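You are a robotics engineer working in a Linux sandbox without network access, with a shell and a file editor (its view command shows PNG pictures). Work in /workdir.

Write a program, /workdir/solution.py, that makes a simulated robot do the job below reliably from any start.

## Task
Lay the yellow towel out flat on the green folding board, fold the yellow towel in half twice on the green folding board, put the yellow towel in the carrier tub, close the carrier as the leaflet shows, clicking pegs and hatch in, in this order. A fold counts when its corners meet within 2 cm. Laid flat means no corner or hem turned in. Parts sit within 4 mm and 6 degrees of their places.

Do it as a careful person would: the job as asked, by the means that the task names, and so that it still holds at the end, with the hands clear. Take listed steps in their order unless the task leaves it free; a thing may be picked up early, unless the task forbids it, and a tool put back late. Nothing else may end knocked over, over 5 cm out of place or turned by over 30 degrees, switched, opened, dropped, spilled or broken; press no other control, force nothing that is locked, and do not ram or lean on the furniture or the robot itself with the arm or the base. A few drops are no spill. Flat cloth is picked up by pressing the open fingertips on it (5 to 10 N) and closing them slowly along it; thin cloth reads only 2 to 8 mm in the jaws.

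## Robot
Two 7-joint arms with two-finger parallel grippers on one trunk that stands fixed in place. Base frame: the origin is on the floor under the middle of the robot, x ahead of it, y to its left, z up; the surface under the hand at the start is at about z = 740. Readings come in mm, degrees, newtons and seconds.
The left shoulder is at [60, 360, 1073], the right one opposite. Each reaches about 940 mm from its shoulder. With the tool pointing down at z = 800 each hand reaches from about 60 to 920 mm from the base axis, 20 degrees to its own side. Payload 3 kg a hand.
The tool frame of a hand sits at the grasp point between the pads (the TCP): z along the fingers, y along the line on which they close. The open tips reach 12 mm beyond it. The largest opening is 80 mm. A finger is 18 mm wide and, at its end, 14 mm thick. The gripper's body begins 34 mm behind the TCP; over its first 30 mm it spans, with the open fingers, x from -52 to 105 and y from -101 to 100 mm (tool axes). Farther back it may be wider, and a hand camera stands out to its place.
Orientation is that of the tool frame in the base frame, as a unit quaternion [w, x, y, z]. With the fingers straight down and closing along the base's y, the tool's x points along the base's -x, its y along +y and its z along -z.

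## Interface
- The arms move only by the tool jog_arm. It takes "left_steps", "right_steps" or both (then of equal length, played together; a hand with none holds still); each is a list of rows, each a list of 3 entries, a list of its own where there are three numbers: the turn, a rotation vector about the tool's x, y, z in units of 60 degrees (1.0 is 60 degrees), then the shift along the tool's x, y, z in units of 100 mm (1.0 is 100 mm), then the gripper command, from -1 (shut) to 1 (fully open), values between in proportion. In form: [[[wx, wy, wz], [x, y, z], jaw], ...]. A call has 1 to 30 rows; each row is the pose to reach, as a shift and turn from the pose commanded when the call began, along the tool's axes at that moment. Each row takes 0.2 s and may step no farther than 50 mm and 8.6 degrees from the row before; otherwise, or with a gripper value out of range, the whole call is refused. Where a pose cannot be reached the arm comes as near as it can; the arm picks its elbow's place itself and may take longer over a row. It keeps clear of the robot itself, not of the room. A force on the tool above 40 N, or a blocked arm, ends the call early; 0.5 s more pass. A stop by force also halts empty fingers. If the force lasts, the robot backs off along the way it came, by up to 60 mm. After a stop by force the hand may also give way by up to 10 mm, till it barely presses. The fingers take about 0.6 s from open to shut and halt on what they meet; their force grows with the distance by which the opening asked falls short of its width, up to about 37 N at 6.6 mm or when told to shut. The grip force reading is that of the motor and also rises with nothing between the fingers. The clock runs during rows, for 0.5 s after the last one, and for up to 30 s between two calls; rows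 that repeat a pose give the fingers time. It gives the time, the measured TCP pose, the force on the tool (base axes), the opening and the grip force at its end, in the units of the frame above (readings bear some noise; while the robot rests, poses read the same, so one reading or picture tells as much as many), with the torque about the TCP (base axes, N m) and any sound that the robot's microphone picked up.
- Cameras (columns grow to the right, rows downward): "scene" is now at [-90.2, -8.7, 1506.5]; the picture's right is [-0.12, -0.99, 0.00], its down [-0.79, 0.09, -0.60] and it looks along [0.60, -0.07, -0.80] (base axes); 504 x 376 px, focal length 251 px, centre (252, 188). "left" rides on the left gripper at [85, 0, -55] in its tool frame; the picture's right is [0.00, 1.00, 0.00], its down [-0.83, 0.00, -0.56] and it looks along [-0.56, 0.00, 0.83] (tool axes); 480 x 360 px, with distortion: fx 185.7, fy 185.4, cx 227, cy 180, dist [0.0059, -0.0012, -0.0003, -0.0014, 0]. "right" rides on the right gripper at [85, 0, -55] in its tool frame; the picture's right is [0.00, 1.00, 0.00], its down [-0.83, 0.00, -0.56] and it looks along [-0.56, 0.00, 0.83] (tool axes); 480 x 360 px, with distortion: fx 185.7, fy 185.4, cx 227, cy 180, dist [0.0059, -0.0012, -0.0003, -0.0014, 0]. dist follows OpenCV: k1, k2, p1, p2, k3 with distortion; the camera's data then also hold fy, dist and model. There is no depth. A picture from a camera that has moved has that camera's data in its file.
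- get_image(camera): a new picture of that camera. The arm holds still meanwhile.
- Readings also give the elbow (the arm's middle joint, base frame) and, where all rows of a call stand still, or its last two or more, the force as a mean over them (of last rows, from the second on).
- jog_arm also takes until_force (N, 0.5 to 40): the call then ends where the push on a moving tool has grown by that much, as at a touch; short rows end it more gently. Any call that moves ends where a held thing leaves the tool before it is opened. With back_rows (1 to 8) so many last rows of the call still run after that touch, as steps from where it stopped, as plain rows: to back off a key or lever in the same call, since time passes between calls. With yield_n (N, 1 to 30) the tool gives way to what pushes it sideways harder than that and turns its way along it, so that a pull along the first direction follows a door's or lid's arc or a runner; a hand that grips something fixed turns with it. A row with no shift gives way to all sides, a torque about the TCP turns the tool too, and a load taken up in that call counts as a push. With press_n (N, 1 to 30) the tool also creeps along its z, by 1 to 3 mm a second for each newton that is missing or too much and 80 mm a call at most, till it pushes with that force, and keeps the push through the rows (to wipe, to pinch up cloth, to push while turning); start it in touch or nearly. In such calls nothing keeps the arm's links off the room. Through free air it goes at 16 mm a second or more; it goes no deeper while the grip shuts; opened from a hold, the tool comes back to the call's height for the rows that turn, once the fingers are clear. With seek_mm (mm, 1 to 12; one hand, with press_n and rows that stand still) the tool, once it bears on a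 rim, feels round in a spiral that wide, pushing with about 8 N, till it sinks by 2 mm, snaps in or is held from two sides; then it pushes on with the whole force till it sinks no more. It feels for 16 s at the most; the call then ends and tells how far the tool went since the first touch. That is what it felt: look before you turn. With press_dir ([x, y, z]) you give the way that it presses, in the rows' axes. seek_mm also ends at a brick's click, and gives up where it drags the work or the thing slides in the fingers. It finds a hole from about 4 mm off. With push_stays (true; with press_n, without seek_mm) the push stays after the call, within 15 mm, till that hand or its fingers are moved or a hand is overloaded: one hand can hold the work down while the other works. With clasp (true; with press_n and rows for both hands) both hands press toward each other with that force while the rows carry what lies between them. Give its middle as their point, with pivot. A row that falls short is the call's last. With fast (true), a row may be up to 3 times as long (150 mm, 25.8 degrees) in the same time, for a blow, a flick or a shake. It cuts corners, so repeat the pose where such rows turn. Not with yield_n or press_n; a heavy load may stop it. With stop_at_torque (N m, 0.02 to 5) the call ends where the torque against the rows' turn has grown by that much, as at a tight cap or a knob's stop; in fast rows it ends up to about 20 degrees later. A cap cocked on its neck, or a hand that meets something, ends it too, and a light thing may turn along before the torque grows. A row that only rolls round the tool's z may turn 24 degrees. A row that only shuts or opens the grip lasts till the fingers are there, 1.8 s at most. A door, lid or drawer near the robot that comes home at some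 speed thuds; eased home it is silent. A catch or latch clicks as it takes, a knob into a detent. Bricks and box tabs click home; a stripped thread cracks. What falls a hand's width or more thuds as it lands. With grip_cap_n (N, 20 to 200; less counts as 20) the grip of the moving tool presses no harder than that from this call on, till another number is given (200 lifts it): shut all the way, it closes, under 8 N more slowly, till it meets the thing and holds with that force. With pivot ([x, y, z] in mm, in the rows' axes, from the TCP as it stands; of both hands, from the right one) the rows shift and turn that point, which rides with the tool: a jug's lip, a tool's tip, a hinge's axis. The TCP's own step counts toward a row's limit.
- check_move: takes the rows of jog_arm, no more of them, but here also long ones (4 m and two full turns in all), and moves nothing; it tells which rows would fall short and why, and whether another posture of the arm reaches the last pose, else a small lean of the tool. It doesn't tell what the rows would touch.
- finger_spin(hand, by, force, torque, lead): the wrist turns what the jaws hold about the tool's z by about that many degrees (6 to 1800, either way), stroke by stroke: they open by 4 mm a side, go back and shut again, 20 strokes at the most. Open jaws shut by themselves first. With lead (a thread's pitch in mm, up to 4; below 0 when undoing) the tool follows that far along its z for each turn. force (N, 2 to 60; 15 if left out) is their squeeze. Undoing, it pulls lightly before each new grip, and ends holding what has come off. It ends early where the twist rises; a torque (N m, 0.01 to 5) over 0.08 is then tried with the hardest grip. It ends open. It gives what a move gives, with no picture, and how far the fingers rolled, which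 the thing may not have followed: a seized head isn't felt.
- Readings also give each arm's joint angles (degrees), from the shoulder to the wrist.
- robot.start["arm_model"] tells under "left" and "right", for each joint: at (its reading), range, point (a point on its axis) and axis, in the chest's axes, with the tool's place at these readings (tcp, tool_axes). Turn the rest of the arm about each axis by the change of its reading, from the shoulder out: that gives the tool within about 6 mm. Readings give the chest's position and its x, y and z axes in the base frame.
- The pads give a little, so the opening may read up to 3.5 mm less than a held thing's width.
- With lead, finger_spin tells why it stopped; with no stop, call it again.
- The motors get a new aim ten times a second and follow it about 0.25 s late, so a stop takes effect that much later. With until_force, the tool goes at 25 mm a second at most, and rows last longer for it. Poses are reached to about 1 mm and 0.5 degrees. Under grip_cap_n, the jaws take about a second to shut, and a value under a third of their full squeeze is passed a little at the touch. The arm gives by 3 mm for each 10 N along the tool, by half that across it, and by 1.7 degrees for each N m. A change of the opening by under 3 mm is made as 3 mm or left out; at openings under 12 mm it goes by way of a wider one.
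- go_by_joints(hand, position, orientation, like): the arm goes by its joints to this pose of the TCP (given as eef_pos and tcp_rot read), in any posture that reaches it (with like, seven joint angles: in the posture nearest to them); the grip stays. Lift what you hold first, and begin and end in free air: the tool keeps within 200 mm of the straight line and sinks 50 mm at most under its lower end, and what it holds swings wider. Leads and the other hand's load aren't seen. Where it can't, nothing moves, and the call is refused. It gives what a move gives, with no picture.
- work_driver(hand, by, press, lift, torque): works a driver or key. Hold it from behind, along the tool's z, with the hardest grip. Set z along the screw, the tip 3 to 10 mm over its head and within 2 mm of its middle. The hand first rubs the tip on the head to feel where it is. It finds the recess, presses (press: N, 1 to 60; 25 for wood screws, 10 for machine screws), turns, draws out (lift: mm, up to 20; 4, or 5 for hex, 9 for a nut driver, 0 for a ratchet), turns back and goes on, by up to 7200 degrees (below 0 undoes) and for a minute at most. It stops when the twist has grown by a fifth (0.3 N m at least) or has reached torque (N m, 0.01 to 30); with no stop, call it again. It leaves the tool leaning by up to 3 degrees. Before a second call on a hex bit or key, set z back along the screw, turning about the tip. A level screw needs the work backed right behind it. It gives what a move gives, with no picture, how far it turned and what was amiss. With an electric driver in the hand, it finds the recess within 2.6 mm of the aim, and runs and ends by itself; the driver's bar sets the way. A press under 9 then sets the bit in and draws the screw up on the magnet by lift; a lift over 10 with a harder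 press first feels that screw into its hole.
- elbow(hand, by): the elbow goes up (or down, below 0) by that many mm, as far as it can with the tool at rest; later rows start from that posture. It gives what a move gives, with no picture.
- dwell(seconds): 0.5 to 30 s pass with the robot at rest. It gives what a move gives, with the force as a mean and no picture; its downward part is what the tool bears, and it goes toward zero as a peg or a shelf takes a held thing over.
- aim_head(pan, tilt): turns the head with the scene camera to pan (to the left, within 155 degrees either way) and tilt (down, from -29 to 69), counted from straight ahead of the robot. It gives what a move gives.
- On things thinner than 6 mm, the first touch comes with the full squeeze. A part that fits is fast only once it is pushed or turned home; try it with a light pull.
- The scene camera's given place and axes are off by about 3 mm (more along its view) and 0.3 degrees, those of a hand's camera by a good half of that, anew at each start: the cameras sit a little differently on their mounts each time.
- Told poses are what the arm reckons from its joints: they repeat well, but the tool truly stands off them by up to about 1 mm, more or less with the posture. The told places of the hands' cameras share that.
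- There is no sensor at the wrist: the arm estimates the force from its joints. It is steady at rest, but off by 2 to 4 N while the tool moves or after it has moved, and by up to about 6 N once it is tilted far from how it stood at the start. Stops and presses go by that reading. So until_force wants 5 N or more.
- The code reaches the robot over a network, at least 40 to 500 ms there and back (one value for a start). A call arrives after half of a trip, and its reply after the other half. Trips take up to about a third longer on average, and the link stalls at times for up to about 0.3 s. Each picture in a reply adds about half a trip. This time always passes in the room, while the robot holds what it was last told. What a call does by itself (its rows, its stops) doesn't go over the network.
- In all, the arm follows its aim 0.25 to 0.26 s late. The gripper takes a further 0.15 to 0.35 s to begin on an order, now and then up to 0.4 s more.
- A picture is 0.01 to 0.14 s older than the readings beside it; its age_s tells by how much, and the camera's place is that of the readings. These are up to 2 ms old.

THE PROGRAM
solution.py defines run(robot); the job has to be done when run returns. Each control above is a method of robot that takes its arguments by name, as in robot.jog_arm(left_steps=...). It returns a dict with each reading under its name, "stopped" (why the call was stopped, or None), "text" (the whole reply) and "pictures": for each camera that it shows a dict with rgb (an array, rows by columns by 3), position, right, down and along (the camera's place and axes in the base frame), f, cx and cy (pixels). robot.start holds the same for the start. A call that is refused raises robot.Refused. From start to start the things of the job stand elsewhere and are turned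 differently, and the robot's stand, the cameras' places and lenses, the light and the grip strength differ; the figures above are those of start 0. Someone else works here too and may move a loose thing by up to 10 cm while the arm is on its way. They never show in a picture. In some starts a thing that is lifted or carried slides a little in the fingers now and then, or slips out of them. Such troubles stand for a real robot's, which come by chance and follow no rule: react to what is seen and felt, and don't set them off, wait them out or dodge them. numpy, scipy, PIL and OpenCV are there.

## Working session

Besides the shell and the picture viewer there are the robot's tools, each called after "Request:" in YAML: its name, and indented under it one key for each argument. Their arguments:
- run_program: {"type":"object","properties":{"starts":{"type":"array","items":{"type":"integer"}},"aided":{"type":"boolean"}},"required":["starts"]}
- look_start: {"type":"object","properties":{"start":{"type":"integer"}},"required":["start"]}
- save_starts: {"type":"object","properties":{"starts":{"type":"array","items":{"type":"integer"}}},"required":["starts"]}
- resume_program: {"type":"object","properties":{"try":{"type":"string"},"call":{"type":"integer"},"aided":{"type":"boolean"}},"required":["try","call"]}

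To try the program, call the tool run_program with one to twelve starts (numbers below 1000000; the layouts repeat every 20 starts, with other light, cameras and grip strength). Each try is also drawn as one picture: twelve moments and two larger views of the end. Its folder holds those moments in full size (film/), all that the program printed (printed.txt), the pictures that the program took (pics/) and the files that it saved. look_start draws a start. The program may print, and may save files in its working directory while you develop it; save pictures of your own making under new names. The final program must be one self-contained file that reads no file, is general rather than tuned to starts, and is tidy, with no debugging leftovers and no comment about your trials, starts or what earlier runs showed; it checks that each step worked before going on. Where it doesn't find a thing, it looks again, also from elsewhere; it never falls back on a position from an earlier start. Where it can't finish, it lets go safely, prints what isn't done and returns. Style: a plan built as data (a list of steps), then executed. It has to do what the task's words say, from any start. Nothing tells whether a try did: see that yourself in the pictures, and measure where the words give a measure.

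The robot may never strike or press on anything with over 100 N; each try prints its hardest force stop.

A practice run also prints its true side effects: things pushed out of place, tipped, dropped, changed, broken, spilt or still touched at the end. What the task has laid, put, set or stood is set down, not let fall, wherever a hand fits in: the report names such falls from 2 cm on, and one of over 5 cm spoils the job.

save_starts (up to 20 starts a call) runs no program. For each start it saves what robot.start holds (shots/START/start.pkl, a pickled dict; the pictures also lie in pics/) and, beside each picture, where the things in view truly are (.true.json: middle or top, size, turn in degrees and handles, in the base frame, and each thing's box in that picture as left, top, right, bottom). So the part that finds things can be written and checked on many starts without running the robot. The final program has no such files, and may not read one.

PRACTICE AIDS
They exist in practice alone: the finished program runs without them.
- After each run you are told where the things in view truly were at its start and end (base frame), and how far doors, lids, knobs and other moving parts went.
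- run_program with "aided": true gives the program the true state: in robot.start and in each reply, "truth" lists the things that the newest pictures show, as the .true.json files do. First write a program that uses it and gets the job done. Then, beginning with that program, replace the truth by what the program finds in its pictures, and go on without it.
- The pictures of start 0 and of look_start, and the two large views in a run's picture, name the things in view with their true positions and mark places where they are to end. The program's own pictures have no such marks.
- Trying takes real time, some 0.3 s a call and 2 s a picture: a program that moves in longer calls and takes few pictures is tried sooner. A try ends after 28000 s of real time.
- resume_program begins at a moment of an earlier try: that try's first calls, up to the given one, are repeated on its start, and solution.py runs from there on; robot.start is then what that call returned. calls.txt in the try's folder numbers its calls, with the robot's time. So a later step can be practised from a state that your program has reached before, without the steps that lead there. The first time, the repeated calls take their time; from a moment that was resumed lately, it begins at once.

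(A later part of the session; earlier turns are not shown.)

```bash
cd /workdir/dev; cat p3_arm.py; cat p4_robot.py
```

```text
# ---------------------------------------------------------------- arms and obstacles

class Arm:
    """Kinematics of one arm, for many postures at once."""

    def __init__(self, model, chest):
        self.zero = np.array(model['at'], float)
        self.low, self.high = np.array(model['range'], float).T
        self.low[3], self.high[3] = ELBOW_RANGE
        self.points = carry(chest, model['point'])
        self.axes = unit(model['axis']) @ chest[:3, :3].T
        axes = Rotation.from_matrix(np.array(model['tool_axes'], float).T).as_matrix()
        self.tool = chest @ frame(model['tcp'], axes)

    def forward(self, angles):
        """Tool poses, and a point and the axis of each joint."""
        moved = np.tile(np.eye(4), (len(angles), 1, 1))
        points, axes = [], []
        for point, axis, angle in zip(self.points, self.axes, np.radians(angles - self.zero).T):
            points.append(moved[:, :3, :3] @ point + moved[:, :3, 3])
            axes.append(moved[:, :3, :3] @ axis)
            skew = np.cross(np.eye(3), axis)
            joint = np.tile(np.eye(4), (len(angles), 1, 1))
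            joint[:, :3, :3] += (np.sin(angle)[:, None, None] * skew
                                 + (1 - np.cos(angle))[:, None, None] * (skew @ skew))
            joint[:, :3, 3] = point - joint[:, :3, :3] @ point
            moved = moved @ joint
        return moved @ self.tool, np.stack(points, 1), np.stack(axes, 1)

    def strain(self, angles):
        """How awkward postures are, and the slope of that."""
        under = np.clip(1 - (angles - self.low) / JOINT_ROOM, 0, None)
        over = np.clip(1 - (self.high - angles) / JOINT_ROOM, 0, None)
        twist = np.array([0, 0, 0.4, 0, 0.2, 0, 0]) / 90 ** 2
        cost = (2 * under ** 2 + 2 * over ** 2 + twist * angles ** 2).sum(1)
        return cost, 4 * (over - under) / JOINT_ROOM + 2 * twist * angles

    def refine(self, poses, angles, rounds=12, easing=0, free_roll=False):
        """Postures that reach the poses, and their strain: the nearest ones, unless some rounds go to easing them."""
        low, high = self.low + 1, self.high - 1
        if free_roll:
            low[6], high[6] = -np.inf, np.inf
        for count in range(rounds):
            reached, points, axes = self.forward(angles)
            swing = poses[:, :3, :3] @ reached[:, :3, :3].transpose(0, 2, 1)
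            error = np.hstack([(poses[:, :3, 3] - reached[:, :3, 3]) / 200, rotation_vectors(swing)])
            levers = np.cross(axes, reached[:, None, :3, 3] - points) / 200
            jacobian = np.concatenate([levers, axes], 2).transpose(0, 2, 1)
            ease = np.clip(-2.0 * self.strain(angles)[1], -0.15, 0.15) * (count < easing)
            rest = error[..., None] - jacobian @ ease[..., None]
            gram = jacobian @ jacobian.transpose(0, 2, 1) + 0.004 * np.eye(6)
            step = ease + (jacobian.transpose(0, 2, 1) @ np.linalg.solve(gram, rest))[..., 0]
            step /= np.maximum(1, np.abs(step).max(1, keepdims=True) / 0.6)
            angles = np.clip(angles + np.degrees(step), low, high)
        apart = np.linalg.norm(points[:, 4] - self.points[1] * [1, -1, 1], axis=1) - OTHER_SHOULDER_ROOM
        nimble = np.linalg.svd(jacobian * np.repeat([0.2, 1], 3)[:, None], compute_uv=False)[:, -1]
        cost = self.strain(angles)[0] + np.clip(1 - apart / 25, 0, 1) ** 2 + (NEAR_SINGULAR / (nimble + 1e-9)) ** 2
        return angles, np.where((np.linalg.norm(error, axis=1) < 0.004) & (apart > 0), cost, np.inf)

    def postures(self, poses):
        """From each of the usual postures in turn, one that reaches each pose, and its strain."""
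        out = poses[:, :3, 3] - self.points[0]
        facing = np.degrees(np.arctan2(out[:, 1], out[:, 0])) * np.sign(self.axes[0, 2])
        seeds = np.concatenate([np.array(seed, float) + np.outer(facing, np.eye(7)[0]) for seed in POSTURES])
        targets = np.concatenate([poses] * len(POSTURES))
        angles, _ = self.refine(targets, seeds, 8, free_roll=True)
        middle = (self.low[6] + self.high[6]) / 2
        angles[:, 6] = middle + wrap(angles[:, 6] - middle)
        return self.refine(targets, angles, 20, easing=17)

    def solve(self, poses):
        """The easiest posture for each pose, and its strain (infinite out of reach)."""
        return easiest(*self.postures(np.asarray(poses)))

    def links(self, angles):
        """Tool poses, and balls (x, y, z, radius) that hold the forearm and the wrist."""
        poses, points, _ = self.forward(angles)
        shares = np.linspace(0, 1, 6)[None, :, None]
        centres = points[:, 3, None] * (1 - shares) + points[:, 4, None] * shares
        return poses, np.concatenate([centres, np.full((len(angles), 6, 1), 68.0)], 2)


def easiest(angles, costs):
    """Of the postures found for each pose, the one that costs least."""
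    costs = costs.reshape(len(POSTURES), -1)
    return angles.reshape(*costs.shape, 7)[costs.argmin(0), np.arange(costs.shape[1])], costs.min(0)


def hand_balls(opening, margin=0.0):
    """The hand as balls (x, y, z, radius) in the tool frame; the fingertips get no margin."""
    half = opening / 2
    tips = [lattice([-8, 8], side * (half + np.array([1, 13])), [0, 11], [1]) for side in (-1, 1)]
    parts = [lattice([-11, 11], side * (half + np.array([out - 10, out])), [z], [1])
             for side in (-1, 1) for out, z in ((21, -12), (29, -24))]
    parts += [lattice([-14, 14], np.linspace(-92, 92, 15), [-40], [6]),
              lattice([-14, 14], np.linspace(-96, 96, 9), [-56], [8]),
              lattice([-22, 22], np.linspace(-90, 90, 7), [-80, -100], [11]),
              lattice([-49, -31], [-12, 12], [-48, -63, -78], [4]),
              lattice([0], [0], [-125, -160, -200], [50]),
              lattice([0], [0], [-240], [55])]
    parts += [lattice([x], [-11, 11], [z], [3]) for x, z in ((93, -50), (76, -62), (108, -68), (92, -80), (52, -82))]
    return np.vstack([np.vstack(tips), np.vstack(parts) + [0, 0, 0, margin]])


def box(pose, low, high):
    """An obstacle from two corners in a thing's frame: the way into its axes, and its half sizes."""
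    low, high = np.array(low, float), np.array(high, float)
    return np.linalg.inv(pose @ frame((low + high) / 2)), (high - low) / 2


def clearance(balls, boxes):
    """Least distance from each set of balls to the boxes."""
    least = np.full(len(balls), np.inf)
    centres = balls[..., :3].reshape(-1, 3).T
    for inward, half in boxes:
        beyond = np.abs(inward[:3, :3] @ centres + inward[:3, 3:]) - half[:, None]
        distance = np.sqrt((np.maximum(beyond, 0) ** 2).sum(0)) + np.minimum(beyond.max(0), 0)
        least = np.minimum(least, (distance.reshape(balls.shape[:2]) - balls[..., 3]).min(1))
    return least


def posed(balls, poses):
    """Balls of the tool frame in the base frame, for each tool pose."""
    poses = np.asarray(poses)
    centres = balls[:, :3] @ poses[:, :3, :3].transpose(0, 2, 1) + poses[:, None, :3, 3]
    return np.concatenate([centres, np.broadcast_to(balls[:, 3:], centres.shape[:2] + (1,))], 2)


# ---------------------------------------------------------------- moving

class Hands:
    """The two arms, moved in absolute poses and kept clear of the known things."""

    def __init__(self, robot):
        self.robot = robot
        self.reading = robot.start
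        chest = frame(self.reading['chest position'], np.array(self.reading['chest axes'], float).T)
        self.arms = {hand: Arm(self.reading['arm_model'][hand], chest) for hand in HANDS}
        self.grip = dict.fromkeys(HANDS, OPEN)
        self.load = dict.fromkeys(HANDS, NO_LOAD)
        self.things = {}
        self.heard = ''
        self.chance = np.random.default_rng(0)

    def pose(self, hand):
        w, x, y, z = self.reading[hand + '_tcp_rot']
        return frame(self.reading[hand + '_eef_pos'], Rotation.from_quat([x, y, z, w]).as_matrix())

    def angles(self, hand):
        return np.array(self.reading[hand + '_joint angles'], float)

    def opening(self, hand):
        return self.reading[hand + '_opening']

    def force(self, hand):
        return np.array(self.reading[hand + '_contact_force'], float)

    def forget(self, sound):
        self.heard = self.heard.replace(sound, '')

    def free(self):
        return [hand for hand in HANDS if not len(self.load[hand])]

    def obstacles(self, without=(), widen=0.0):
        """The table, then the things; those may be widened to the sides."""
        boxes = [box(frame([0, 0, TABLE]), (230, -1500, -100), (1500, 1500, 0))]
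        for name, pose in self.things.items():
            if name not in without:
                more = widen * (np.abs(pose[2, :3]) < 0.7)
                boxes += [box(pose, low - more, high + more) for low, high in SHAPES[kind_of(name)]]
        return boxes

    def room(self, hand, angles, opening, without=(), load=None, margin=0.0):
        """Least distance of arm, hand and load from the obstacles, for each posture."""
        poses, links = self.arms[hand].links(angles)
        balls = np.vstack([hand_balls(opening, margin), self.load[hand] if load is None else load])
        return clearance(np.concatenate([posed(balls, poses), links], 1), self.obstacles(without))

    def rate(self, hand, courses, opening, without=()):
        """How awkward and how tight each course of poses is for the empty hand, and the posture to begin it in."""
        courses = np.asarray(courses)
        first, costs = self.arms[hand].postures(courses[:, 0])
        usable = np.flatnonzero(np.isfinite(costs))
        angles, room = first[usable], np.inf
        for poses in courses[usable % len(courses)].transpose(1, 0, 2, 3):
            angles, strain = self.arms[hand].refine(poses, angles)
            costs[usable] = np.maximum(costs[usable], strain)
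            room = np.minimum(room, self.room(hand, angles, opening, without, NO_LOAD, 16))
        costs[usable] += np.where(room < -14.5, np.inf, np.clip(-room, 0, None) ** 2 / 100)
        return easiest(first, costs)[::-1]

    def choose(self, hands, courses, opening, prices=0.0):
        """The best of some courses: the hand, the course's number and the posture to begin it in."""
        rated = {hand: self.rate(hand, courses, opening) for hand in hands}
        cost, hand, number = min((cost, hand, number) for hand in hands
                                 for number, cost in enumerate(rated[hand][0] + prices))
        if cost > 1.5: log('CHOOSE', hand, number, cost)
        if not np.isfinite(cost):
            raise Trouble(f'there is no room to work at {courses[0][0][:3, 3].round()}')
        return hand, number, rated[hand][1][number]

    def follow(self, paths, **options):
        """Play rows of (pose, opening) for one or both hands; tells why it stopped, if it did."""
        count = len(next(iter(paths.values())))
        origins = {hand: self.pose(hand) for hand in paths}
        for first in range(0, count, 30):
            steps = {}
            for hand, path in paths.items():
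                rows = path[first:first + 30]
                local = np.linalg.inv(origins[hand]) @ np.array([pose for pose, _ in rows])
                turns = np.degrees(Rotation.from_matrix(local[:, :3, :3]).as_rotvec()) / 60
                steps[hand + '_steps'] = [[spin.tolist(), (pose[:3, 3] / 100).tolist(), 2 * float(opening) / OPEN - 1]
                                          for spin, pose, (_, opening) in zip(turns, local, rows)]
                origins[hand], self.grip[hand] = rows[-1]
            self.reading = self.robot.jog_arm(**steps, **options)
            self.heard += str(self.reading.get('heard') or '')
            if self.reading['stopped']:
                return self.reading['stopped']
        return None

    def through(self, ways, step=40.0, opening=None, hold=0, **options):
        """Go along straight lines through lists of poses, the hands keeping pace."""
        here = {hand: self.pose(hand) for hand in ways}
        paths = {hand: [] for hand in ways}
        for goals in zip(*ways.values()):
            legs = list(zip(ways, goals))
            count = int(max(max(np.linalg.norm(goal[:3, 3] - here[hand][:3, 3]) / step,
                                angle_between(here[hand], goal) / 8) for hand, goal in legs)) + 1
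            for hand, goal in legs:
                grip = self.grip[hand] if opening is None else opening
                paths[hand] += [(blend(here[hand], goal, (row + 1) / count), grip) for row in range(count)]
                here[hand] = goal
        return self.follow({hand: path + path[-1:] * hold for hand, path in paths.items()}, **options)

    def move(self, hand, *poses, within=6.0, **options):
        """Go through the poses; being stopped on the way or falling short is trouble."""
        stopped = self.through({hand: poses}, **options)
        if stopped or np.linalg.norm((self.pose(hand) - poses[-1])[:3, 3]) > within:
            raise Trouble(f"the {hand} hand was {stopped or 'at the end of its reach'}")

    def jaws(self, hands, *openings, **options):
        return self.follow({hand: [(self.pose(hand), opening) for opening in openings] for hand in hands}, **options)

    def swing(self, hand, pose, angles, halvings=3):
        """Go by the joints to a pose in a given posture; in two halves where the way bends much or is refused."""
        postures = np.linspace(self.angles(hand), angles, 9)
        path = self.arms[hand].forward(postures)[0]
        bow = path[:, :3, 3] - np.linspace(path[0], path[-1], 9)[:, :3, 3]
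        if not halvings or np.linalg.norm(bow, axis=1).max() < 190 and path[:, 2, 3].min() > path[::8, 2, 3].min() - 40:
            x, y, z, w = Rotation.from_matrix(pose[:3, :3]).as_quat()
            try:
                self.reading = self.robot.go_by_joints(hand=hand, position=pose[:3, 3].tolist(),
                                                       orientation=[w, x, y, z], like=angles.tolist())
                if self.reading['stopped']:
                    raise Trouble(f"the {hand} hand was {self.reading['stopped']}")
                return
            except self.robot.Refused:
                if not halvings:
                    raise
        self.swing(hand, path[4], postures[4], halvings - 1)
        self.swing(hand, pose, angles, halvings - 1)

    def rises(self, hand, pose, posture):
        """The free ways up from a pose, each with its price and last posture; a cramped arm may tilt and reach out."""
        arm, found = self.arms[hand], []
        out = unit(at_height(pose[:3, 3] - arm.points[0], 0))
        least = min(self.room(hand, posture[None], self.grip[hand])[0], 5) - 2
        for tilt, bend in ((0, np.inf), (0.2, np.inf), (0.12, 45)):
            way, angles, worst = [pose], posture[None], 0.0
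            for lift in np.arange(0, max(1100 - pose[2, 3], 1), 17.0):
                drift = max(lift - bend, 0)
                if lift:
                    way = way + [frame(pose[:3, 3] + lift * Z + drift * out,
                                       turn(np.cross(out, Z), tilt * lift + 0.15 * drift) @ pose[:3, :3])]
                    angles, (strain,) = arm.refine(way[-1][None], angles, 6)
                    worst = max(worst, min(strain, 20))
                    if worst > 6 and lift > 35 or self.room(hand, angles, self.grip[hand])[0] < least:
                        break
                if not tilt or drift or lift and np.isinf(bend):
                    price = lift + 4 * max(CRUISE - way[-1][2, 3], 0) + 20 * worst + 60 * (tilt > 0) + 25 * (drift > 0)
                    found.append((price, way, angles[0]))
            if lift > 120:
                break
        return found

    def clear(self, hand, first, vias, last, gain, count):
        """Those postures by way of which a swing keeps clear, gaining so much room for each mm away from its ends."""
        angles = np.concatenate([np.linspace(first, vias, count, axis=1), np.linspace(vias, last, count, axis=1)], 1)
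        room = self.room(hand, angles.reshape(-1, 7), self.grip[hand]).reshape(-1, 2 * count)
        places = self.arms[hand].forward(angles.reshape(-1, 7))[0][:, :3, 3].reshape(-1, 2 * count, 3)
        need = np.minimum(*(room[:, [end]] + gain * np.linalg.norm(places - places[:, [end]], axis=2)
                            for end in (0, -1)))
        return vias[(room >= np.clip(need - 4, 4, 30)).all(1)]

    def route(self, hand, goal, angles, scatter, gain):
        """A short, clear swing to above a goal: the way up, a posture in between, the way down and its first posture.

        The posture on the way is picked from some that scatter by so many degrees about the direct swing.
        """
        arm = self.arms[hand]
        pairs = sorted(itertools.product(self.rises(hand, self.pose(hand), self.angles(hand))[::2],
                                         self.rises(hand, goal, angles)), key=lambda pair: pair[0][0] + pair[1][0])
        for (_, up, first), (_, down, last) in pairs[:5] if scatter else pairs:
            vias = (first + last)[None] / 2
            if scatter:
                vias = first + self.chance.uniform(0.2, 1, (400, 1)) * (last - first)
                vias += self.chance.normal(0, scatter, vias.shape)
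                places = arm.forward(vias)[0][:, :3, 3]
                detours = sum(np.linalg.norm(places - way[-1][:3, 3], axis=1) for way in (up, down))
                usable = (places[:, 0] > 300) & (np.abs(places[:, 2] - 1100) < 190) & (arm.strain(vias)[0] < 2.5)
                vias = vias[[number for number in detours.argsort() if usable[number]]]
            for count in (12, 80):
                vias = self.clear(hand, first, vias, last, gain, count)[:25] if len(vias) else vias
            if len(vias):
                return up, vias[0], down[::-1], last
        return None

    def climb(self, hand, way, **options):
        """Go up or down a way; slowly where it bends, as a quick arm cuts corners."""
        if span(way[0][:3, 3], way[-1][:3, 3]) > 1:
            self.move(hand, *way[1:], step=9, **options)
        elif way[1:]:
            self.move(hand, way[-1], step=34, **options)

    def cross(self, hand, goal, angles, scatter, gain):
        """Go up, across by the joints, and down to a pose; tells whether there was a way."""
        route = self.route(hand, goal, angles, scatter, gain)
        if not route:
            return False
        up, via, down, last = route
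        if gain < 0.2: log('   gain', gain * 100)
        self.climb(hand, up, within=40)
        try:
            if scatter:
                log('   via', via.round())
                self.swing(hand, self.arms[hand].forward(via[None])[0][0], via)
            self.swing(hand, down[0], last)
        except self.robot.Refused:
            log('   refused', down[0][:3, 3], last.round())
            return False
        self.climb(hand, down)
        return True

    def lift_off(self):
        """Raise the hands that are down among the things."""
        for hand in HANDS:
            if self.pose(hand)[2, 3] < CRUISE:
                self.through({hand: [shifted(self.pose(hand), 30 * Z)]}, step=10)

    def rest_pose(self, hand):
        return frame([160, 960 * SIDE[hand], 1080], tool(80 * SIDE[hand]))

    def park(self, hand):
        if np.linalg.norm(self.pose(hand)[:3, 3] - self.rest_pose(hand)[:3, 3]) > 20:
            self.travel(hand, self.rest_pose(hand), alone=False)

    def reach(self, hand, goal, angles, gains=(0.25, 0.1, 0)):
        """Cross to a pose by the roomiest way that is found; tells whether there was one."""
        return any(self.cross(hand, goal, angles, scatter, gain) for gain in gains for scatter in (0, 15, 25, 35))

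    def travel(self, hand, goal, angles=None, opening=None, alone=True):
        """Go through free air to a pose, if need be by way of a place above the table."""
        if alone:
            self.park(OTHER[hand])
        if opening is not None and abs(opening - self.grip[hand]) > 1:
            self.jaws([hand], opening)
        if angles is None:
            angles = self.arms[hand].solve([goal])[0][0]
        high = frame([560, 360 * SIDE[hand], 1120], tool(0))
        if not (self.reach(hand, goal, angles, (0.25, 0.1))
                or self.reach(hand, high, self.arms[hand].solve([high])[0][0]) and self.reach(hand, goal, angles)):
            raise Trouble(f'the {hand} hand finds no way to {goal[:3, 3].round()}')

    def viewpoint(self, target, distance, hands, slant, without):
        """The hand, pose and posture that best show the target from that far, near that slant, or None."""
        choices = lattice(range(-180, 180, 30), (0, 17, CAMERA_LEAN, 50))
        poses, eyes = [], []
        for facing, lean in choices:
            rotation = tool(facing, lean - CAMERA_LEAN)
            eyes.append(target - distance * tool(facing, lean)[:, 2])
            poses.append(frame(eyes[-1] - rotation @ CAMERA_AT, rotation))
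        sight = target + np.linspace(0.25, 1, 12)[None, :, None] * (np.array(eyes) - target)[:, None]
        hidden = clearance(np.dstack([sight, np.full(sight.shape[:2], 15.0)]), self.obstacles(without)[1:]) < 0
        price = np.abs(choices[:, 0]) / 150 + np.abs(choices[:, 1] - slant) / 30 + 5 * hidden
        best = []
        for hand in hands:
            angles, strain = self.arms[hand].solve(poses)
            cost = price + strain + np.where(self.room(hand, angles, OPEN) < 20, np.inf, 0)
            cost += span(self.pose(hand)[:3, 3], target) / 1500
            best.append((cost.min(), hand, poses[cost.argmin()], angles[cost.argmin()]))
        cost, *view = min(best, key=lambda choice: choice[0])
        return view if np.isfinite(cost) else None
```

```bash
cd /workdir/dev; cat p0_head.py; cat p7_parts.py; cat p8_plan.py
```

```text
"""Fold the towel twice, lay it in the tub and close the carrier as the leaflet shows.

Lengths are in mm, angles in degrees, forces in newtons; poses are 4 x 4 frames.
"""
import collections
import itertools

import cv2
import numpy as np
from scipy.optimize import least_squares, minimize
from scipy.spatial.transform import Rotation

X, Y, Z = np.eye(3)
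LEFT, RIGHT = HANDS = ('left', 'right')
SIDE = {LEFT: 1, RIGHT: -1}
OTHER = {LEFT: RIGHT, RIGHT: LEFT}

# The robot.
TIP = 12.0
OPEN = 80.0
CAMERA_AT = np.array([85.0, 0.0, -55.0])
CAMERA_LEAN = 34.2
PAD_MIDDLE = (0.4, 5.0, 1.9)
ELBOW_RANGE = (32.0, 166.0)
JOINT_ROOM = 22.0
OTHER_SHOULDER_ROOM = 275.0
NEAR_SINGULAR = 0.04
POSTURES = ((0, 15, 0, 120, 0, 50, -45), (45, 25, -55, 120, 25, 50, -45), (-45, 25, 55, 120, -25, 50, -45),
            (-45, 10, 55, 155, 140, -10, -130), (25, 10, -45, 158, -125, -10, 90), (-25, 75, 60, 55, -65, 75, -90),
            (-60, 8, 50, 160, -140, 0, -60), (60, 8, -50, 160, 140, 0, -100), (-94, -14, 85, 159, -142, -25, -50),
            (-85, 19, 99, 160, 134, -27, 50), (-102, 68, 88, 154, -85, 68, -132))
NO_LOAD = np.empty((0, 4))
CRUISE = 900.0

# The large things: each frame lies in the middle of the underside, with x along the table's depth once in place.
LARGE = ('board', 'tub', 'cover')
BLOCKS = ('peg-block', 'bottle-block')
TABLE = 740.0
BOARD_TOP = TABLE + 16
PLATE = 73.0
SEAT = 53.0
COVER_LEVELS = (TABLE, BOARD_TOP, TABLE + SEAT)
SHEET = (420.0, 300.0)
SHEET_LEAN = 28.0

# The small parts are turned bodies, as (z, radius); each frame lies in the middle of what the jaws take.
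PROFILES = {
    'peg': ((-26.5, 2.5), (-24.5, 4), (-8.5, 4), (-8.5, 10), (8.5, 10)),
    'hatch': ((-19.5, 23), (-12.7, 23), (-12.7, 28), (-9.7, 28), (-9.7, 10), (8, 10)),
    'bottle': ((-60, 3), (-43, 3), (-43, 13), (-32, 13), (-32, 17), (32, 17)),
}
RADII = {'peg': 10.0, 'hatch': 10.0, 'bottle': 17.0}
OVERTURNED = 130.0

# Boxes that hold each thing, by two corners.
SHAPES = {
    'board': [((-150, -205, 0), (150, 205, 16))],
    'tub': [((-128, -98, 0), (128, 98, 62)), ((-159, -16, 38), (159, 16, 53))],
    'cover': [((-128, -98, 0), (128, 98, PLATE)), ((-132, -102, 0), (132, 102, 13)),
              ((-159, -16, 0), (159, 16, 8.5)), ((-7, -35, PLATE), (7, 35, 110))],
    'leaflet': [((0, -210, -45), (300, 210, 1)), ((140, -210, -90), (300, 210, 0))],
    'peg-block': [((-50, -28, 0), (50, 28, 22))],
    'bottle-block': [((-70, -32, 0), (70, 32, 22)), ((-52, -18, 0), (52, 18, 34))],
    'peg': [((-10, -10, -8.5), (10, 10, 8.5)), ((-4, -4, -26.5), (4, 4, 0))],
    'hatch': [((-26, -26, -19.5), (26, 26, -8)), ((-10, -10, -8), (10, 10, 8))],
    'bottle': [((-17, -17, -43), (17, 17, 32)), ((-4, -4, -60), (4, 4, 0))],
}

# Colours as log(red / green), log(blue / green) under white light.
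COLOURS = {'red': (1.0, -0.7), 'blue': (-0.62, 0.33), 'lime': (-0.66, -0.72), 'green': (-0.39, -0.13),
           'wood': (0.2, -0.42), 'yellow': (0.28, -1.2), 'pale': (-0.115, 0.07)}


class Trouble(Exception):
    """A try at a step did not work."""




# ---------------------------------------------------------------- handling the rigid parts

Grip = collections.namedtuple('Grip', 'pose width opening fits price play', defaults=(0,))
Reach = collections.namedtuple('Reach', 'cost pose angles')
Move = collections.namedtuple('Move', 'cost hand grip take put origin goal')
NOWHERE = Reach(np.inf, None, None)

# Each part's place: what it goes into, its pose there, how deep it sinks in, and from what height on it has entered.
HOMES = {
    'cover': ('tub', frame([0, 0, SEAT]), 9.0, 4.5),
    'peg near': ('cover', frame([-146, 0, 17]), 18.0, 14.5),
    'peg far': ('cover', frame([146, 0, 17]), 18.0, 14.5),
    'hatch': ('cover', frame([-80, 0, PLATE + 12.7]), 6.8, 3.3),
    'bottle': ('cover', frame([85, 0, PLATE + 32]), 11.0, 4.0),
}
CLICKING = ('peg', 'hatch')
REGRIP = 1.5
AWKWARD = 3.0


def grips(kind):
    """The ways to hold a part, as the tool in the part's frame; those for tight spots have a price."""
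    if kind == 'cover':
        return [Grip(frame([0, 0, 102], tool(yaw, lean)), 14, 40, True, 0)
                for yaw in (-90, 90) for lean in (0, -15, 15, -30, 30)]
    leans = {'peg': (3, 6, 12, 20, 60, 75, 90, 105, 120, 135), 'hatch': (0, 15, 30),
             'bottle': (0, 20, 40, 55, 65, 75, 90, 105, 120)}[kind]
    width, ways = 2 * RADII[kind], []
    for lean in sorted({sign * lean for lean in leans for sign in (-1, 1)}):
        cosine, sine = abs(np.cos(np.radians(lean))), abs(np.sin(np.radians(lean)))
        end_on = abs(lean) <= 30
        along = 15 if kind == 'bottle' else (TIP * cosine + 9 * sine - 5.5) * end_on
        rise = max(TIP * sine + 9 * cosine + 1.5 - RADII[kind], 5 * (kind == 'peg' and end_on)) * (kind != 'hatch')
        shifts = (0, -15, -34) if kind == 'bottle' and abs(lean) > 50 else (0,)
        for shift, more in itertools.product(shifts, (0,) if end_on else (0, 3, 6.5)):
            if rise + more < 7:
                pose = frame([-np.sign(lean) * (rise + more), 0, along + shift], tool(0, lean))
                ways += [Grip(pose, width, width + slack, kind != 'peg' or end_on, more / 6 - shift / 100 + price)
                         for slack, price in ((20, 0), (9, 0.5))]
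    for side in (-90, 90):
        if kind == 'bottle':
            ways.append(Grip(frame([17, 0, -5.5], turn(X, side) @ tool(0, -90)), 75, OPEN, False, 3))
        if kind == 'peg':
            for skew, middle, width, price in ((0, -9, 35, 0.3), (20, -8, 35, 1), (-20, -8, 35, 1),
                                               (70, 0, 23, 1), (-70, 0, 23, 1)):
                rotation = turn(X, side + skew) @ tool(0, -90)
                ways += [Grip(frame([rise, 0, middle], rotation), width, width + slack, False, price + more)
                         for rise in (3.5, 6) for slack, more in ((18, 0), (9, 0.5))]
    return ways


def loose_grips(kind):
    """Grips at any slant and off the middle, which leave it to the jaws to square up a lying part."""
    body, ways = [box(np.eye(4), *corners) for corners in SHAPES[kind]], []
    width, spots, aheads = {'peg': (8, (-3,), (-5, 0, 5)), 'bottle': (26, (-33, -20, 0, 20), (0,))}[kind]
    openings = np.arange(32, OPEN + 1, 8)
    fingers = np.array([hand_balls(opening) for opening in openings])
    for yaw, lean, along, ahead, aside, more in lattice(range(0, 360, 10), (-45, -25, 0, 30), spots, aheads,
                                                        (-18, -9, 0, 9, 18), (0, 5)):
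        rise = max(np.abs(toward(lean)) @ [TIP, 9, 0] + 1.5 - RADII[kind], 0) + more
        pose = frame([rise, 0, along] + turn(X, yaw) @ [0, aside, ahead], turn(X, yaw) @ tool(0, lean - 90))
        room = clearance(posed(fingers.reshape(-1, 4), [pose]).reshape(fingers.shape), body)
        price = 1 + abs(toward(2 * yaw)[1]) + abs(ahead) / 15 + abs(aside) / 40 + more / 10
        if rise < 9:
            ways += [Grip(pose, width, opening, False, price, opening - width) for opening in openings[room > 3.5][:1]]
    return ways


def head_grips(kind):
    """The ways to hold an overturned peg by its head, or an overturned hatch across its flange."""
    leans = [sign * lean for lean in range(100, 180, 15) for sign in (-1, 1)]
    if kind == 'hatch':
        return [Grip(frame([0, 0, -11.2], tool(0, lean)), 56, opening, False, 0)
                for lean in leans for opening in (OPEN, 68)]
    return [Grip(frame([0, 0, 5.5 - np.abs(toward(lean)) @ [TIP, 9, 0]], tool(0, lean)), 20, opening, False, 0)
            for lean in leans for opening in (40, 29)]


def outline_balls(kind):
    """A thing as points all over its boxes."""
    return np.vstack([lattice(*(np.linspace(a, b, int((b - a) / 40) + 2) for a, b in zip(low, high)), [0])
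                      for low, high in SHAPES[kind]])


def hover(pose, share=1.0):
    """Where the hand waits and looks before it takes something, or a share of the way there."""
    return shifted(pose, share * (65 * Z if pose[2, 2] < -0.85 else 28 * Z - 42 * pose[:3, 2]))


class Parts:
    """Taking, re-gripping and fitting the cover, the pegs, the hatch and the bottle."""

    def __init__(self, hands, eyes):
        self.hands, self.eyes, self.things = hands, eyes, hands.things
        self.held = None
        self.fitted = {}
        self.missed = collections.defaultdict(list)

    def rests(self, name):
        """Free places where a part can be set down to be gripped anew."""
        kind, board, cover = kind_of(name), self.things['board'], self.things['cover']
        if kind == 'cover':
            places = [board @ level(0, y, 16, yaw) for y in (40, -20) for yaw in range(0, 360, 45)]
        elif kind == 'hatch':
            places = [board @ frame([x, y, 16 + 19.5]) for x, y in ((0, 40), (0, -60))]
        else:
            places = [board @ lying(0, 20, 16 + RADII[kind], yaw) for yaw in range(0, 360, 30)]
        if kind == 'peg':
            places += [cover @ lying(x, side * 79, PLATE + 10, -90 * side)
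                       for x in (-37.5, 37.5, 100) for side in (-1, 1)]
        return self.vacant(name, places, ('board', 'cover'))

    def vacant(self, name, places, floors):
        room = clearance(posed(outline_balls(kind_of(name)), places), self.hands.obstacles([name, *floors])[1:])
        return [place for place, free in zip(places, room) if free > 15]

    def reaches(self, name, places, ways):
        """The best way to each grip at each place, by hand, place and grip. The part lies at the first place."""
        hands, best = self.hands, collections.defaultdict(lambda: NOWHERE)
        groups = collections.defaultdict(list)
        spins = np.array([level(0, 0, 0, spin) for spin in ([0] if name == 'cover' else range(0, 360, 9))])
        for (where, place), (how, grip) in itertools.product(enumerate(places), enumerate(ways)):
            poses = place @ spins[::1 if abs(place[2, 2]) < 0.9 else 2] @ grip.pose
            usable = (np.abs(poses[:, 2, 1]) < (0.32 if where == 0 else 0.17)) & (poses[:, 2, 2] < 0.02)
            groups[grip.opening] += [(where, how, pose) for pose in poses[usable]]
        for opening, group in filter(lambda item: item[1], groups.items()):
            wheres, hows, poses = (np.array(column) for column in zip(*group))
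            balls = posed(hand_balls(opening, 2), poses)
            free = clearance(balls, hands.obstacles([name])) > 0.5
            if not free.any():
                continue
            wheres, hows, poses, balls = wheres[free], hows[free], poses[free], balls[free]
            risk = 1.0 * (clearance(balls, hands.obstacles([name], 3.5)) < 0.5)
            for count, missed in enumerate(self.missed[name], 2):
                likeness = np.abs((poses[:, :3, 1:3] * missed[:3, 1:3]).sum(1)).min(1)
                risk += 25 * np.maximum(likeness - 0.88, 0)
                risk += clearance(balls, hands.obstacles([name], 3.5 * count)) < 0.5
            prices = 0.3 * (1 + poses[:, 2, 2]) + 2 * np.abs(poses[:, 2, 1]) + risk * (wheres == 0)
            shares = [0.7 if np.allclose(place, self.eyes.home(name)) else 1.0 for place in places]
            courses = [[hover(pose, shares[where]), hover(pose, 0.35), pose] for where, pose in zip(wheres, poses)]
            for hand in HANDS:
                costs, angles = hands.rate(hand, courses, opening, [name])
                for where, how, pose, cost, posture in zip(wheres, hows, poses, costs + prices, angles):
                    if cost < best[hand, where, how].cost:
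                        best[hand, where, how] = Reach(cost, pose, posture)
        return best

    def take_costs(self, name, ways):
        takes = self.reaches(name, [self.things[name]], ways)
        return [min(takes[hand, 0, how].cost for hand in HANDS) + grip.price for how, grip in enumerate(ways)]

    def moves(self, name, places):
        """A function that gives the best move of a part between two of the places, by their numbers."""
        kind, tilt = kind_of(name), tilt_of(places[0])
        ways = (head_grips if tilt > OVERTURNED else grips)(kind)
        costs = self.take_costs(name, ways)
        if min(costs) > AWKWARD and kind in ('peg', 'bottle') and abs(tilt - 90) < 10:
            more = loose_grips(kind)
            ways, costs = ways + more, costs + self.take_costs(name, more)
        ways = [grip for how, grip in enumerate(ways) if not grip.price or how in np.argsort(costs)[:8]]
        best = self.reaches(name, places, ways)

        def move(start, end, home=False):
            high = places[end][2, 3] > TABLE + SEAT
            options = [Move(best[hand, start, how].cost + best[hand, end, how].cost + grip.price, hand, grip,
                            best[hand, start, how], best[hand, end, how], places[start], None if home else places[end])
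                       for hand in HANDS for how, grip in enumerate(ways)
                       if (grip.fits or not home) and not (grip.play and high)]
            return min(options, key=lambda option: option.cost)
        return move

    def plan(self, name):
        """The next move of a part: straight home if one grip serves both ends, else to a rest on the way."""
        places = [self.things[name], self.eyes.home(name), *self.rests(name)]
        move, rests = self.moves(name, places), range(2, len(places))
        onward = {rest: move(rest, 1, True).cost + REGRIP for rest in rests}
        onward = {rest: min(onward[rest], *(move(rest, other).cost + REGRIP + onward[other] for other in rests))
                  for rest in rests}
        direct = move(0, 1, True)
        hides_home = name == 'cover' and places[0][2, 3] > BOARD_TOP + 10
        chains = [] if hides_home else [(direct.cost, direct)]
        chains += [(move(0, rest).cost + onward[rest], move(0, rest)) for rest in rests]
        cost, first = min(chains, key=lambda chain: chain[0], default=(np.inf, direct))
        log('PLAN', name, 'direct', direct.cost, 'best', cost, first.hand, first.goal[:3, 3] if first.goal is not None else 'home', *([] if not np.isfinite(cost) else ['take z', (first.take.pose[:3, 2] * 10).round().astype(int), first.take.cost, 'put z', (first.put.pose[:3, 2] * 10).round().astype(int), first.put.cost, 'w', first.grip.width, first.grip.opening]))
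        if not np.isfinite(cost):
            self.eyes.look_around(name)
            raise Trouble(f'there is no way to take the {name} to its place')
        return first

    def transfer(self, name, places):
        """Lift a thing and set it down at the best of some places."""
        move = self.moves(name, [self.things[name], *places])
        best = min((move(0, end + 1) for end in range(len(places))), key=lambda option: option.cost, default=NOWHERE)
        log('TRANSFER', name, best.cost, *([best.hand, best.goal[:3, 3], tilt_of(best.goal), best.take.pose[:3, 2] * 10, best.put.pose[:3, 2] * 10] if np.isfinite(best.cost) else []))
        if not np.isfinite(best.cost):
            raise Trouble(f'there is no room to move the {name}')
< truncated lines 276-296 >
...e Trouble(f'the {name} is not in the jaws as it should be')

    def sight(self, name, move):
        """Wait above a part and look at it; gives the tool pose that takes it, or None if it is not seen there."""
        before, planned = self.things[name], move.take.pose
        self.hands.travel(move.hand, hover(planned), move.take.angles, OPEN)
        picture = self.eyes.take(move.hand)
        if not self.eyes.find(picture, name):
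            return None
        now, sight = self.things[name], unit(before[:3, 3] - picture.position)
        goal, shift = now @ np.linalg.inv(before) @ planned, (now - before)[:3, 3]
        if sight[2] > -0.4:
            across = unit(np.cross(sight, Z))
            goal = shifted(planned, across * (across @ shift))
        elif name != 'cover' and now[2, 2] * before[2, 2] > 0.7:
            goal = shifted(planned, shift)
        log('CORR', name, goal[:3, 3] - planned[:3, 3], angle_between(goal, planned), LASTSCORE[0] * 100)
        return goal if np.linalg.norm((goal - planned)[:3, 3]) < 14 and angle_between(goal, planned) < 14 else None

    def take(self, name, move):
        """Grip and lift a part. If it is not seen from above its grip, a look from elsewhere must show it unmoved."""
        hands, hand, before = self.hands, move.hand, self.things[name]
        goal = self.sight(name, move)
        if goal is None:
            self.things[name] = before
            now, goal = self.eyes.look(name, [hand]), move.take.pose
            log('AGAIN', name, (now - before)[:3, 3])
            if np.linalg.norm((now - before)[:3, 3]) > 4 or now[:, 2] @ before[:, 2] < 0.98 or name == 'cover':
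                raise Trouble(f'the {name} has moved')
            hands.travel(hand, hover(goal), move.take.angles)
        self.missed[name].append(goal)
        hands.move(hand, hover(goal), hold=2, opening=move.grip.opening)
        hands.move(hand, hover(goal, 0.4), step=15, until_force=12)
        if hands.through({hand: [goal]}, step=5, until_force=10):
            log('SHORT', (hands.pose(hand) - goal)[:3, 3], hands.force(hand))
            hands.through({hand: [shifted(hands.pose(hand), 0.7 * Z)]})
            short = np.linalg.inv(goal) @ hands.pose(hand)[:, 3] * [1, 0, 1, 0]
            move = move._replace(put=move.put._replace(pose=move.put.pose @ frame(short[:3])))
        if np.linalg.norm((hands.pose(hand) - goal)[:3, 3]) > 5:
            raise Trouble(f'the {hand} hand does not get down to the {name}')
        hands.jaws([hand], *np.arange(move.grip.opening - 3.5, move.grip.width - 4, -3.5), 0)
        self.held = name, move._replace(take=move.take._replace(pose=goal), origin=self.things[name])
        self.check_hold()
        hands.load[hand] = posed(outline_balls(kind_of(name)), [np.linalg.inv(move.grip.pose)])[0]
        del self.things[name]
        hands.move(hand, shifted(goal, 12 * Z), shifted(goal, 45 * Z), step=8)
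        self.check_hold()

    def carry_to(self, reach, height):
        """Bring what is held to that height above a tool pose."""
        hand, above = self.held[1].hand, shifted(reach.pose, height * Z)
        self.hands.travel(hand, above, self.hands.arms[hand].refine(above[None], reach.angles[None])[0][0])

    def let_go(self):
        hands, (_, move) = self.hands, self.held
        pose = hands.pose(move.hand)
        hands.jaws([move.hand], min(hands.opening(move.hand) + 5, OPEN), move.grip.opening)
        self.held, hands.load[move.hand] = None, NO_LOAD
        hands.through({move.hand: [hover(pose, 0.35), hover(pose, 0.7)]}, step=12)

    def set_down(self, reach, place):
        name, move = self.held
        self.carry_to(reach, 40)
        if self.hands.opening(move.hand) > 3:
            self.hands.through({move.hand: [shifted(reach.pose, -0.5 * Z)]}, step=3, until_force=7)
            self.things[name] = place
        self.let_go()

    def put_back(self):
        """Set what is still held down where it was taken; if the grip failed or lost it, just open."""
        if self.held:
            move = self.held[1]
            if len(self.hands.load[move.hand]) and self.hands.opening(move.hand) > 3:
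                self.hands.through({move.hand: [shifted(self.hands.pose(move.hand), 40 * Z)]}, step=8)
                self.set_down(move.take, move.origin)
            else:
                self.let_go()

    def push(self, hand, force, rows, **options):
        """Press straight down; tells if the arm could do so."""
        down = (-Z @ self.hands.pose(hand)[:3, :3]).tolist()
        stopped = self.hands.jaws([hand], *[0] * rows, press_n=force, press_dir=down, **options)
        log('PUSH', force, options, self.hands.pose(hand)[:3, 3])
        return not stopped and 'out of reach' not in self.hands.reading['text']

    def push_till_snap(self, hand, *forces):
        for force in forces:
            if 'snap' in self.hands.heard or not self.push(hand, force, 8):
                break

    def line_up(self, reach, height):
        """Bring a held part above its hole, and look past it at the cover; gives the reach that leads in."""
        hands, (name, move) = self.hands, self.held
        for _ in range(3):
            self.carry_to(reach, height)
            self.check_hold()
            before, picture = self.things['cover'], self.eyes.take(move.hand)
            picture.seen &= ~picture.cover_up(carry(picture.hand, hands.load[move.hand][:, :3]), 6)
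            self.eyes.find(picture, 'cover')
            if self.things['cover'][2, 3] != before[2, 3] or angle_between(self.things['cover'], before) > 45:
                self.things['cover'] = before
                log('LINE', name, 'unseen', LASTSCORE[0] * 100)
            aimed, reach = reach, reach._replace(pose=self.things['cover'] @ np.linalg.inv(before) @ reach.pose)
            log('LINE', name, (reach.pose - aimed.pose)[:3, 3], angle_between(reach.pose, aimed.pose), LASTSCORE[0] * 100)
            if span(reach.pose[:3, 3], aimed.pose[:3, 3]) < 7:
                return reach
        raise Trouble(f'the hole for the {name} cannot be made out')

    def sink(self, reach):
        """Lower what is held into its place, feeling for the way if it lands on the rim; tells if it has clicked."""
        hands, (name, move) = self.hands, self.held
        *_, depth, entered = HOMES[name]
        slack = 9 if name == 'bottle' else 3
        if name == 'cover':
            self.carry_to(reach, depth + 22)
        else:
            reach = self.line_up(reach, depth + 22 + 17 * (name == 'bottle'))
        self.check_hold()
        hands.forget('snap')

        def lack():
            return (hands.pose(move.hand) - reach.pose)[2, 3]

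        way_in = [shifted(reach.pose, rise * Z) for rise in (depth + 14, -4 - slack)]
        hands.through({move.hand: way_in}, step=2, until_force=7)
        log('LACK', (hands.pose(move.hand) - reach.pose)[:3, 3], hands.force(move.hand), np.array(hands.reading[move.hand + '_wrist_torque']) * 100)
        if 1.5 < lack() < depth + 25:
            self.push_till_snap(move.hand, *((11, 17) if kind_of(name) in CLICKING else (9,)))
            log('LACK', (hands.pose(move.hand) - reach.pose)[:3, 3])
            if lack() > entered and 'snap' not in hands.heard:
                self.push(move.hand, 12, 2, seek_mm=7)
                log('LACK seek', (hands.pose(move.hand) - reach.pose)[:3, 3])
        if not -2.5 - slack < lack() < entered and 'snap' not in hands.heard:
            raise Trouble(f'the {name} does not go in')
        if kind_of(name) in CLICKING:
            self.push_till_snap(move.hand, 17, 24)
            log('LACK', (hands.pose(move.hand) - reach.pose)[:3, 3])
            found = frame(at_height(hands.pose(move.hand)[:3, 3], reach.pose[2, 3]), reach.pose[:3, :3])
            self.things['cover'] = shifted(self.things['cover'], (found - reach.pose)[:3, 3])
            self.fitted[name] = move.hand, reach._replace(pose=np.linalg.inv(self.things['cover']) @ found)
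        clicked = 'snap' in hands.heard and lack() < 4
        self.things[name] = self.eyes.home(name)
        self.let_go()
        return clicked

    def press_home(self, name):
        """Push on a part's top with the shut fingertips; tells how far it then stands proud."""
        hands, (hand, reach) = self.hands, self.fitted[name]
        pose = self.things['cover'] @ reach.pose
        if span(hands.pose(hand)[:3, 3], pose[:3, 3]) > 30:
            hands.travel(hand, hover(pose, 0.7), reach.angles)
        top = self.eyes.home(name)[2, 3] + PROFILES[kind_of(name)][-1][0]
        pose = frame(at_height(pose[:3, 3], top + np.abs(pose[2, :3]) @ [9, 0, TIP]), pose[:3, :3])
        hands.move(hand, shifted(pose, 28 * Z), opening=0, hold=4)
        hands.forget('snap')
        hands.through({hand: [shifted(pose, -2 * Z)]}, step=3, until_force=7)
        self.push_till_snap(hand, 14, 22, 30)
        lack = (hands.pose(hand) - pose)[2, 3]
        log('PROUD', name, lack)
        hands.through({hand: [shifted(pose, 30 * Z)]}, step=12)
        return lack

    def check_place(self, name):
        """See that a part lies where it belongs; the carrier may have shifted a little under it."""
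        home = self.eyes.home(name)
        pose = self.eyes.look(name)
        log('CHECK', name, (pose - home)[:3, 3], LASTSCORE[0] * 100, self.hands.heard)
        if name == 'cover':
            shift = (pose - home)[:3, 3]
            fine = np.linalg.norm(shift[:2]) < 15 and abs(shift[2]) < 4 and angle_between(pose, home) < 6
        else:
            if span(pose[:3, 3], home[:3, 3]) > 4:
                self.eyes.look('cover')
            fine = np.linalg.norm((pose - self.eyes.home(name))[:3, 3]) < 7 and pose[2, 2] > 0.99
        if not fine:
            raise Trouble(f'the {name} is not in its place')

    def insert(self, name):
        """Bring a part into its place, by way of rests where it has to be gripped anew; tells if it has clicked."""
        if name != 'cover':
            self.eyes.look('cover')
        for _ in range(6):
            if tilt_of(self.eyes.look(name)) > OVERTURNED:
                self.tip_over(name)
                continue
            move = self.plan(name)
            if move.goal is None and name == 'cover':
                self.eyes.look('tub', [move.hand])
                move = self.plan(name)
            self.take(name, move)
            if move.goal is None:
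                return self.sink(move.put)
            self.set_down(move.put, move.goal)
            self.missed[name].clear()
        raise Trouble(f'the {name} never came to lie so that it could be fitted')

    def place(self, name):
        self.insert(name)
        self.check_place(name)

    def click_in(self, name):
        """A part that has clicked is never pulled out again, only pressed; so are the others if one came loose."""
        hands, clicked = self.hands, name in self.fitted
        if clicked or not self.insert(name):
            clicked |= 'snap' in hands.heard
            lack = self.press_home(name)
            if not clicked and 'snap' not in hands.heard:
                del self.fitted[name]
                raise Trouble(f'the {name} does not click in')
            if lack > 3.5:
                raise Trouble(f'the {name} stands proud')
        if 'pop' in hands.heard:
            hands.forget('pop')
            for other in self.fitted:
                if self.press_home(other) > 3.5:
                    raise Trouble(f'the {other} has come loose')


# ---------------------------------------------------------------- the job

# back: how many steps earlier the work is taken up again after trouble.
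Step = collections.namedtuple('Step', 'words worker action arguments back', defaults=((), 0))

PLAN = [
    Step('find the things', 'eyes', 'take_stock'),
    Step('lay the towel out flat on the board', 'towel', 'lay_flat'),
    Step('fold the towel in half', 'towel', 'fold_once', back=1),
    Step('bring the corners of the first fold together', 'towel', 'even_up', back=2),
    Step('make room for the second fold', 'job', 'make_room'),
    Step('fold the towel in half again', 'towel', 'fold_twice', back=2),
    Step('bring the corners of the second fold together', 'towel', 'match_corners', back=3),
    Step('put the towel in the tub', 'towel', 'stow'),
    Step('see that the towel lies in the tub', 'towel', 'tuck_in', back=1),
    Step('set the cover on the tub', 'parts', 'place', ('cover',)),
    Step('click the near peg in', 'parts', 'click_in', ('peg near',)),
    Step('click the far peg in', 'parts', 'click_in', ('peg far',)),
    Step('click the hatch in', 'parts', 'click_in', ('hatch',)),
    Step('stand the bottle in the cover', 'parts', 'place', ('bottle',)),
    Step('take the hands away', 'job', 'retire'),
]
TRIES = 6


class Job:
    """Works through a plan, trying a step again after trouble."""

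    def __init__(self, robot):
        self.hands = Hands(robot)
        self.eyes = Eyes(robot, self.hands)
        self.towel, self.parts, self.job = Towel(self.hands, self.eyes), Parts(self.hands, self.eyes), self

    def make_room(self):
        for _ in range(3):
            self.eyes.look('cover')
            movable = [name for name in self.towel.in_the_way() if name in HOMES]
            if not movable:
                return
            self.eyes.look(movable[0])
            self.parts.put_aside(movable[0], -self.towel.shape.left)

    def retire(self):
        for hand in HANDS:
            self.hands.park(hand)

    def attempt(self, action, *arguments):
        """Run an action; tells what went wrong, if anything did."""
        try:
            action(*arguments)
        except Exception as setback:
            log('TROUBLE', repr(setback), '' if isinstance(setback, Trouble) else traceback.format_exc()[-600:])
            return str(setback) or repr(setback)
        return None

    def recover(self):
        """Set down what is held, and leave the hands open and off the things."""
        for action in (self.parts.put_back, self.towel.release, self.hands.lift_off):
            self.attempt(action)

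    def execute(self, plan):
        """Gives the steps that are not done."""
        failures, number = collections.Counter(), 0
        while number < len(plan):
            step = plan[number]
            log('==', step.words, self.hands.robot.n)
            trouble = self.attempt(getattr(getattr(self, step.worker), step.action), *step.arguments)
            if trouble is None:
                number += 1
                continue
            print(f'Could not {step.words}: {trouble}.')
            self.recover()
            failures[number] += 1
            if failures[number] == TRIES:
                self.attempt(self.retire)
                break
            number -= step.back
        return plan[number:]


def run(robot):
    left = Job(robot).execute(PLAN)
    print('Not done: ' + '; '.join(step.words for step in left) + '.' if left else 'The job is done.')
```

```bash
cd /workdir; python3 dev/strip.py; python3 -m py_compile solution.py && cp solution.py final_v4a.py; ls runs | grep 085; grep -n -i "stop\|40 N\|Trouble\|does not" runs/085_start346/log.txt | head -30; echo; grep -n -i "stop\|Trouble\|does not" runs/085_start329/log.txt runs/085_start339/log.txt | head -30
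```

```text
lines 2152 long 0 max 120
085_start324
085_start325
085_start327
085_start329
085_start330
085_start332
085_start338
085_start339
085_start340
085_start342
085_start343
085_start346
198:    | stopped in row 5 (left hand): the force on the tool passed its limit at 40 N (the readings are from after the stop); the commanded pose is now the measured one
249:    | stopped in row 20 (right hand): the force on the tool changed by as much as was asked; the commanded pose now lies on the row's line, as far along as the tool got
275:TROUBLE Trouble('the peg near is not in the jaws as it should be') 
335:    | stopped in row 23 (right hand): the force on the tool changed by as much as was asked; the commanded pose now lies on the row's line, as far along as the tool got
368:    | stopped in row 14 (left hand): the force on the tool changed by as much as was asked; the commanded pose now lies on the row's line, as far along as the tool got
390:    | stopped in row 23 (left hand): the force on the tool changed by as much as was asked; the commanded pose now lies on the row's line, as far along as the tool got
428:    | stopped in row 17 (right hand): the force on the tool changed by as much as was asked; the commanded pose now lies on the row's line, as far along as the tool got
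490:    | stopped in row 30 (left hand): the force on the tool changed by as much as was asked; the commanded pose now lies on the row's line, as far along as the tool got

runs/085_start329/log.txt:109:    | stopped in row 8 (left hand): the held thing left the tool; the commanded pose is now the measured one
runs/085_start329/log.txt:243:    | stopped in row 7 (right hand): the held thing left the tool; the commanded pose is now the measured one
runs/085_start329/log.txt:244:TROUBLE Trouble('the right hand was stopped in row 7 (right hand): the held thing left the tool; the commanded pose is now the measured one') 
runs/085_start329/log.txt:271:    | stopped in row 20 (right hand): the force on the tool changed by as much as was asked; the commanded pose now lies on the row's line, as far along as the tool got
runs/085_start329/log.txt:331:    | stopped in row 15 (right hand): the force on the tool changed by as much as was asked; the commanded pose now lies on the row's line, as far along as the tool got
runs/085_start329/log.txt:341:    | stopped in row 2 (right hand): it sank and bears again, or is held from two sides; the commanded pose is now the measured one
runs/085_start329/log.txt:373:    | stopped in row 14 (left hand): the force on the tool changed by as much as was asked; the commanded pose now lies on the row's line, as far along as the tool got
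runs/085_start329/log.txt:395:    | stopped in row 13 (left hand): the force on the tool changed by as much as was asked; the commanded pose now lies on the row's line, as far along as the tool got
runs/085_start329/log.txt:404:    | stopped in row 2 (left hand): it sank and bears again, or is held from two sides; the commanded pose is now the measured one
runs/085_start329/log.txt:444:    | stopped in row 16 (right hand): the force on the tool changed by as much as was asked; the commanded pose now lies on the row's line, as far along as the tool got
runs/085_start329/log.txt:455:TROUBLE Trouble('the hatch does not go in') 
runs/085_start329/log.txt:461:    | stopped in row 13 (right hand): the force on the tool changed by as much as was asked; the commanded pose now lies on the row's line, as far along as the tool got
runs/085_start329/log.txt:494:    | stopped in row 18 (right hand): the force on the tool changed by as much as was asked; the commanded pose now lies on the row's line, as far along as the tool got
runs/085_start329/log.txt:531:    | stopped in row 29 (left hand): the force on the tool changed by as much as was asked; the commanded pose now lies on the row's line, as far along as the tool got
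runs/085_start339/log.txt:267:    | stopped in row 21 (right hand): the force on the tool changed by as much as was asked; the commanded pose now lies on the row's line, as far along as the tool got
runs/085_start339/log.txt:297:TROUBLE Trouble('the peg near is not in the jaws as it should be') 
runs/085_start339/log.txt:331:    | stopped in row 6 (left hand): the force on the tool changed by as much as was asked; the commanded pose now lies on the row's line, as far along as the tool got
runs/085_start339/log.txt:334:TROUBLE Trouble('the left hand does not get down to the peg near') 
runs/085_start339/log.txt:413:    | stopped in row 24 (right hand): the force on the tool changed by as much as was asked; the commanded pose now lies on the row's line, as far along as the tool got
runs/085_start339/log.txt:467:    | stopped in row 23 (left hand): the force on the tool changed by as much as was asked; the commanded pose now lies on the row's line, as far along as the tool got
runs/085_start339/log.txt:506:    | stopped in row 19 (right hand): the force on the tool changed by as much as was asked; the commanded pose now lies on the row's line, as far along as the tool got
runs/085_start339/log.txt:546:    | stopped in row 30 (right hand): the force on the tool changed by as much as was asked; the commanded pose now lies on the row's line, as far along as the tool got
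```

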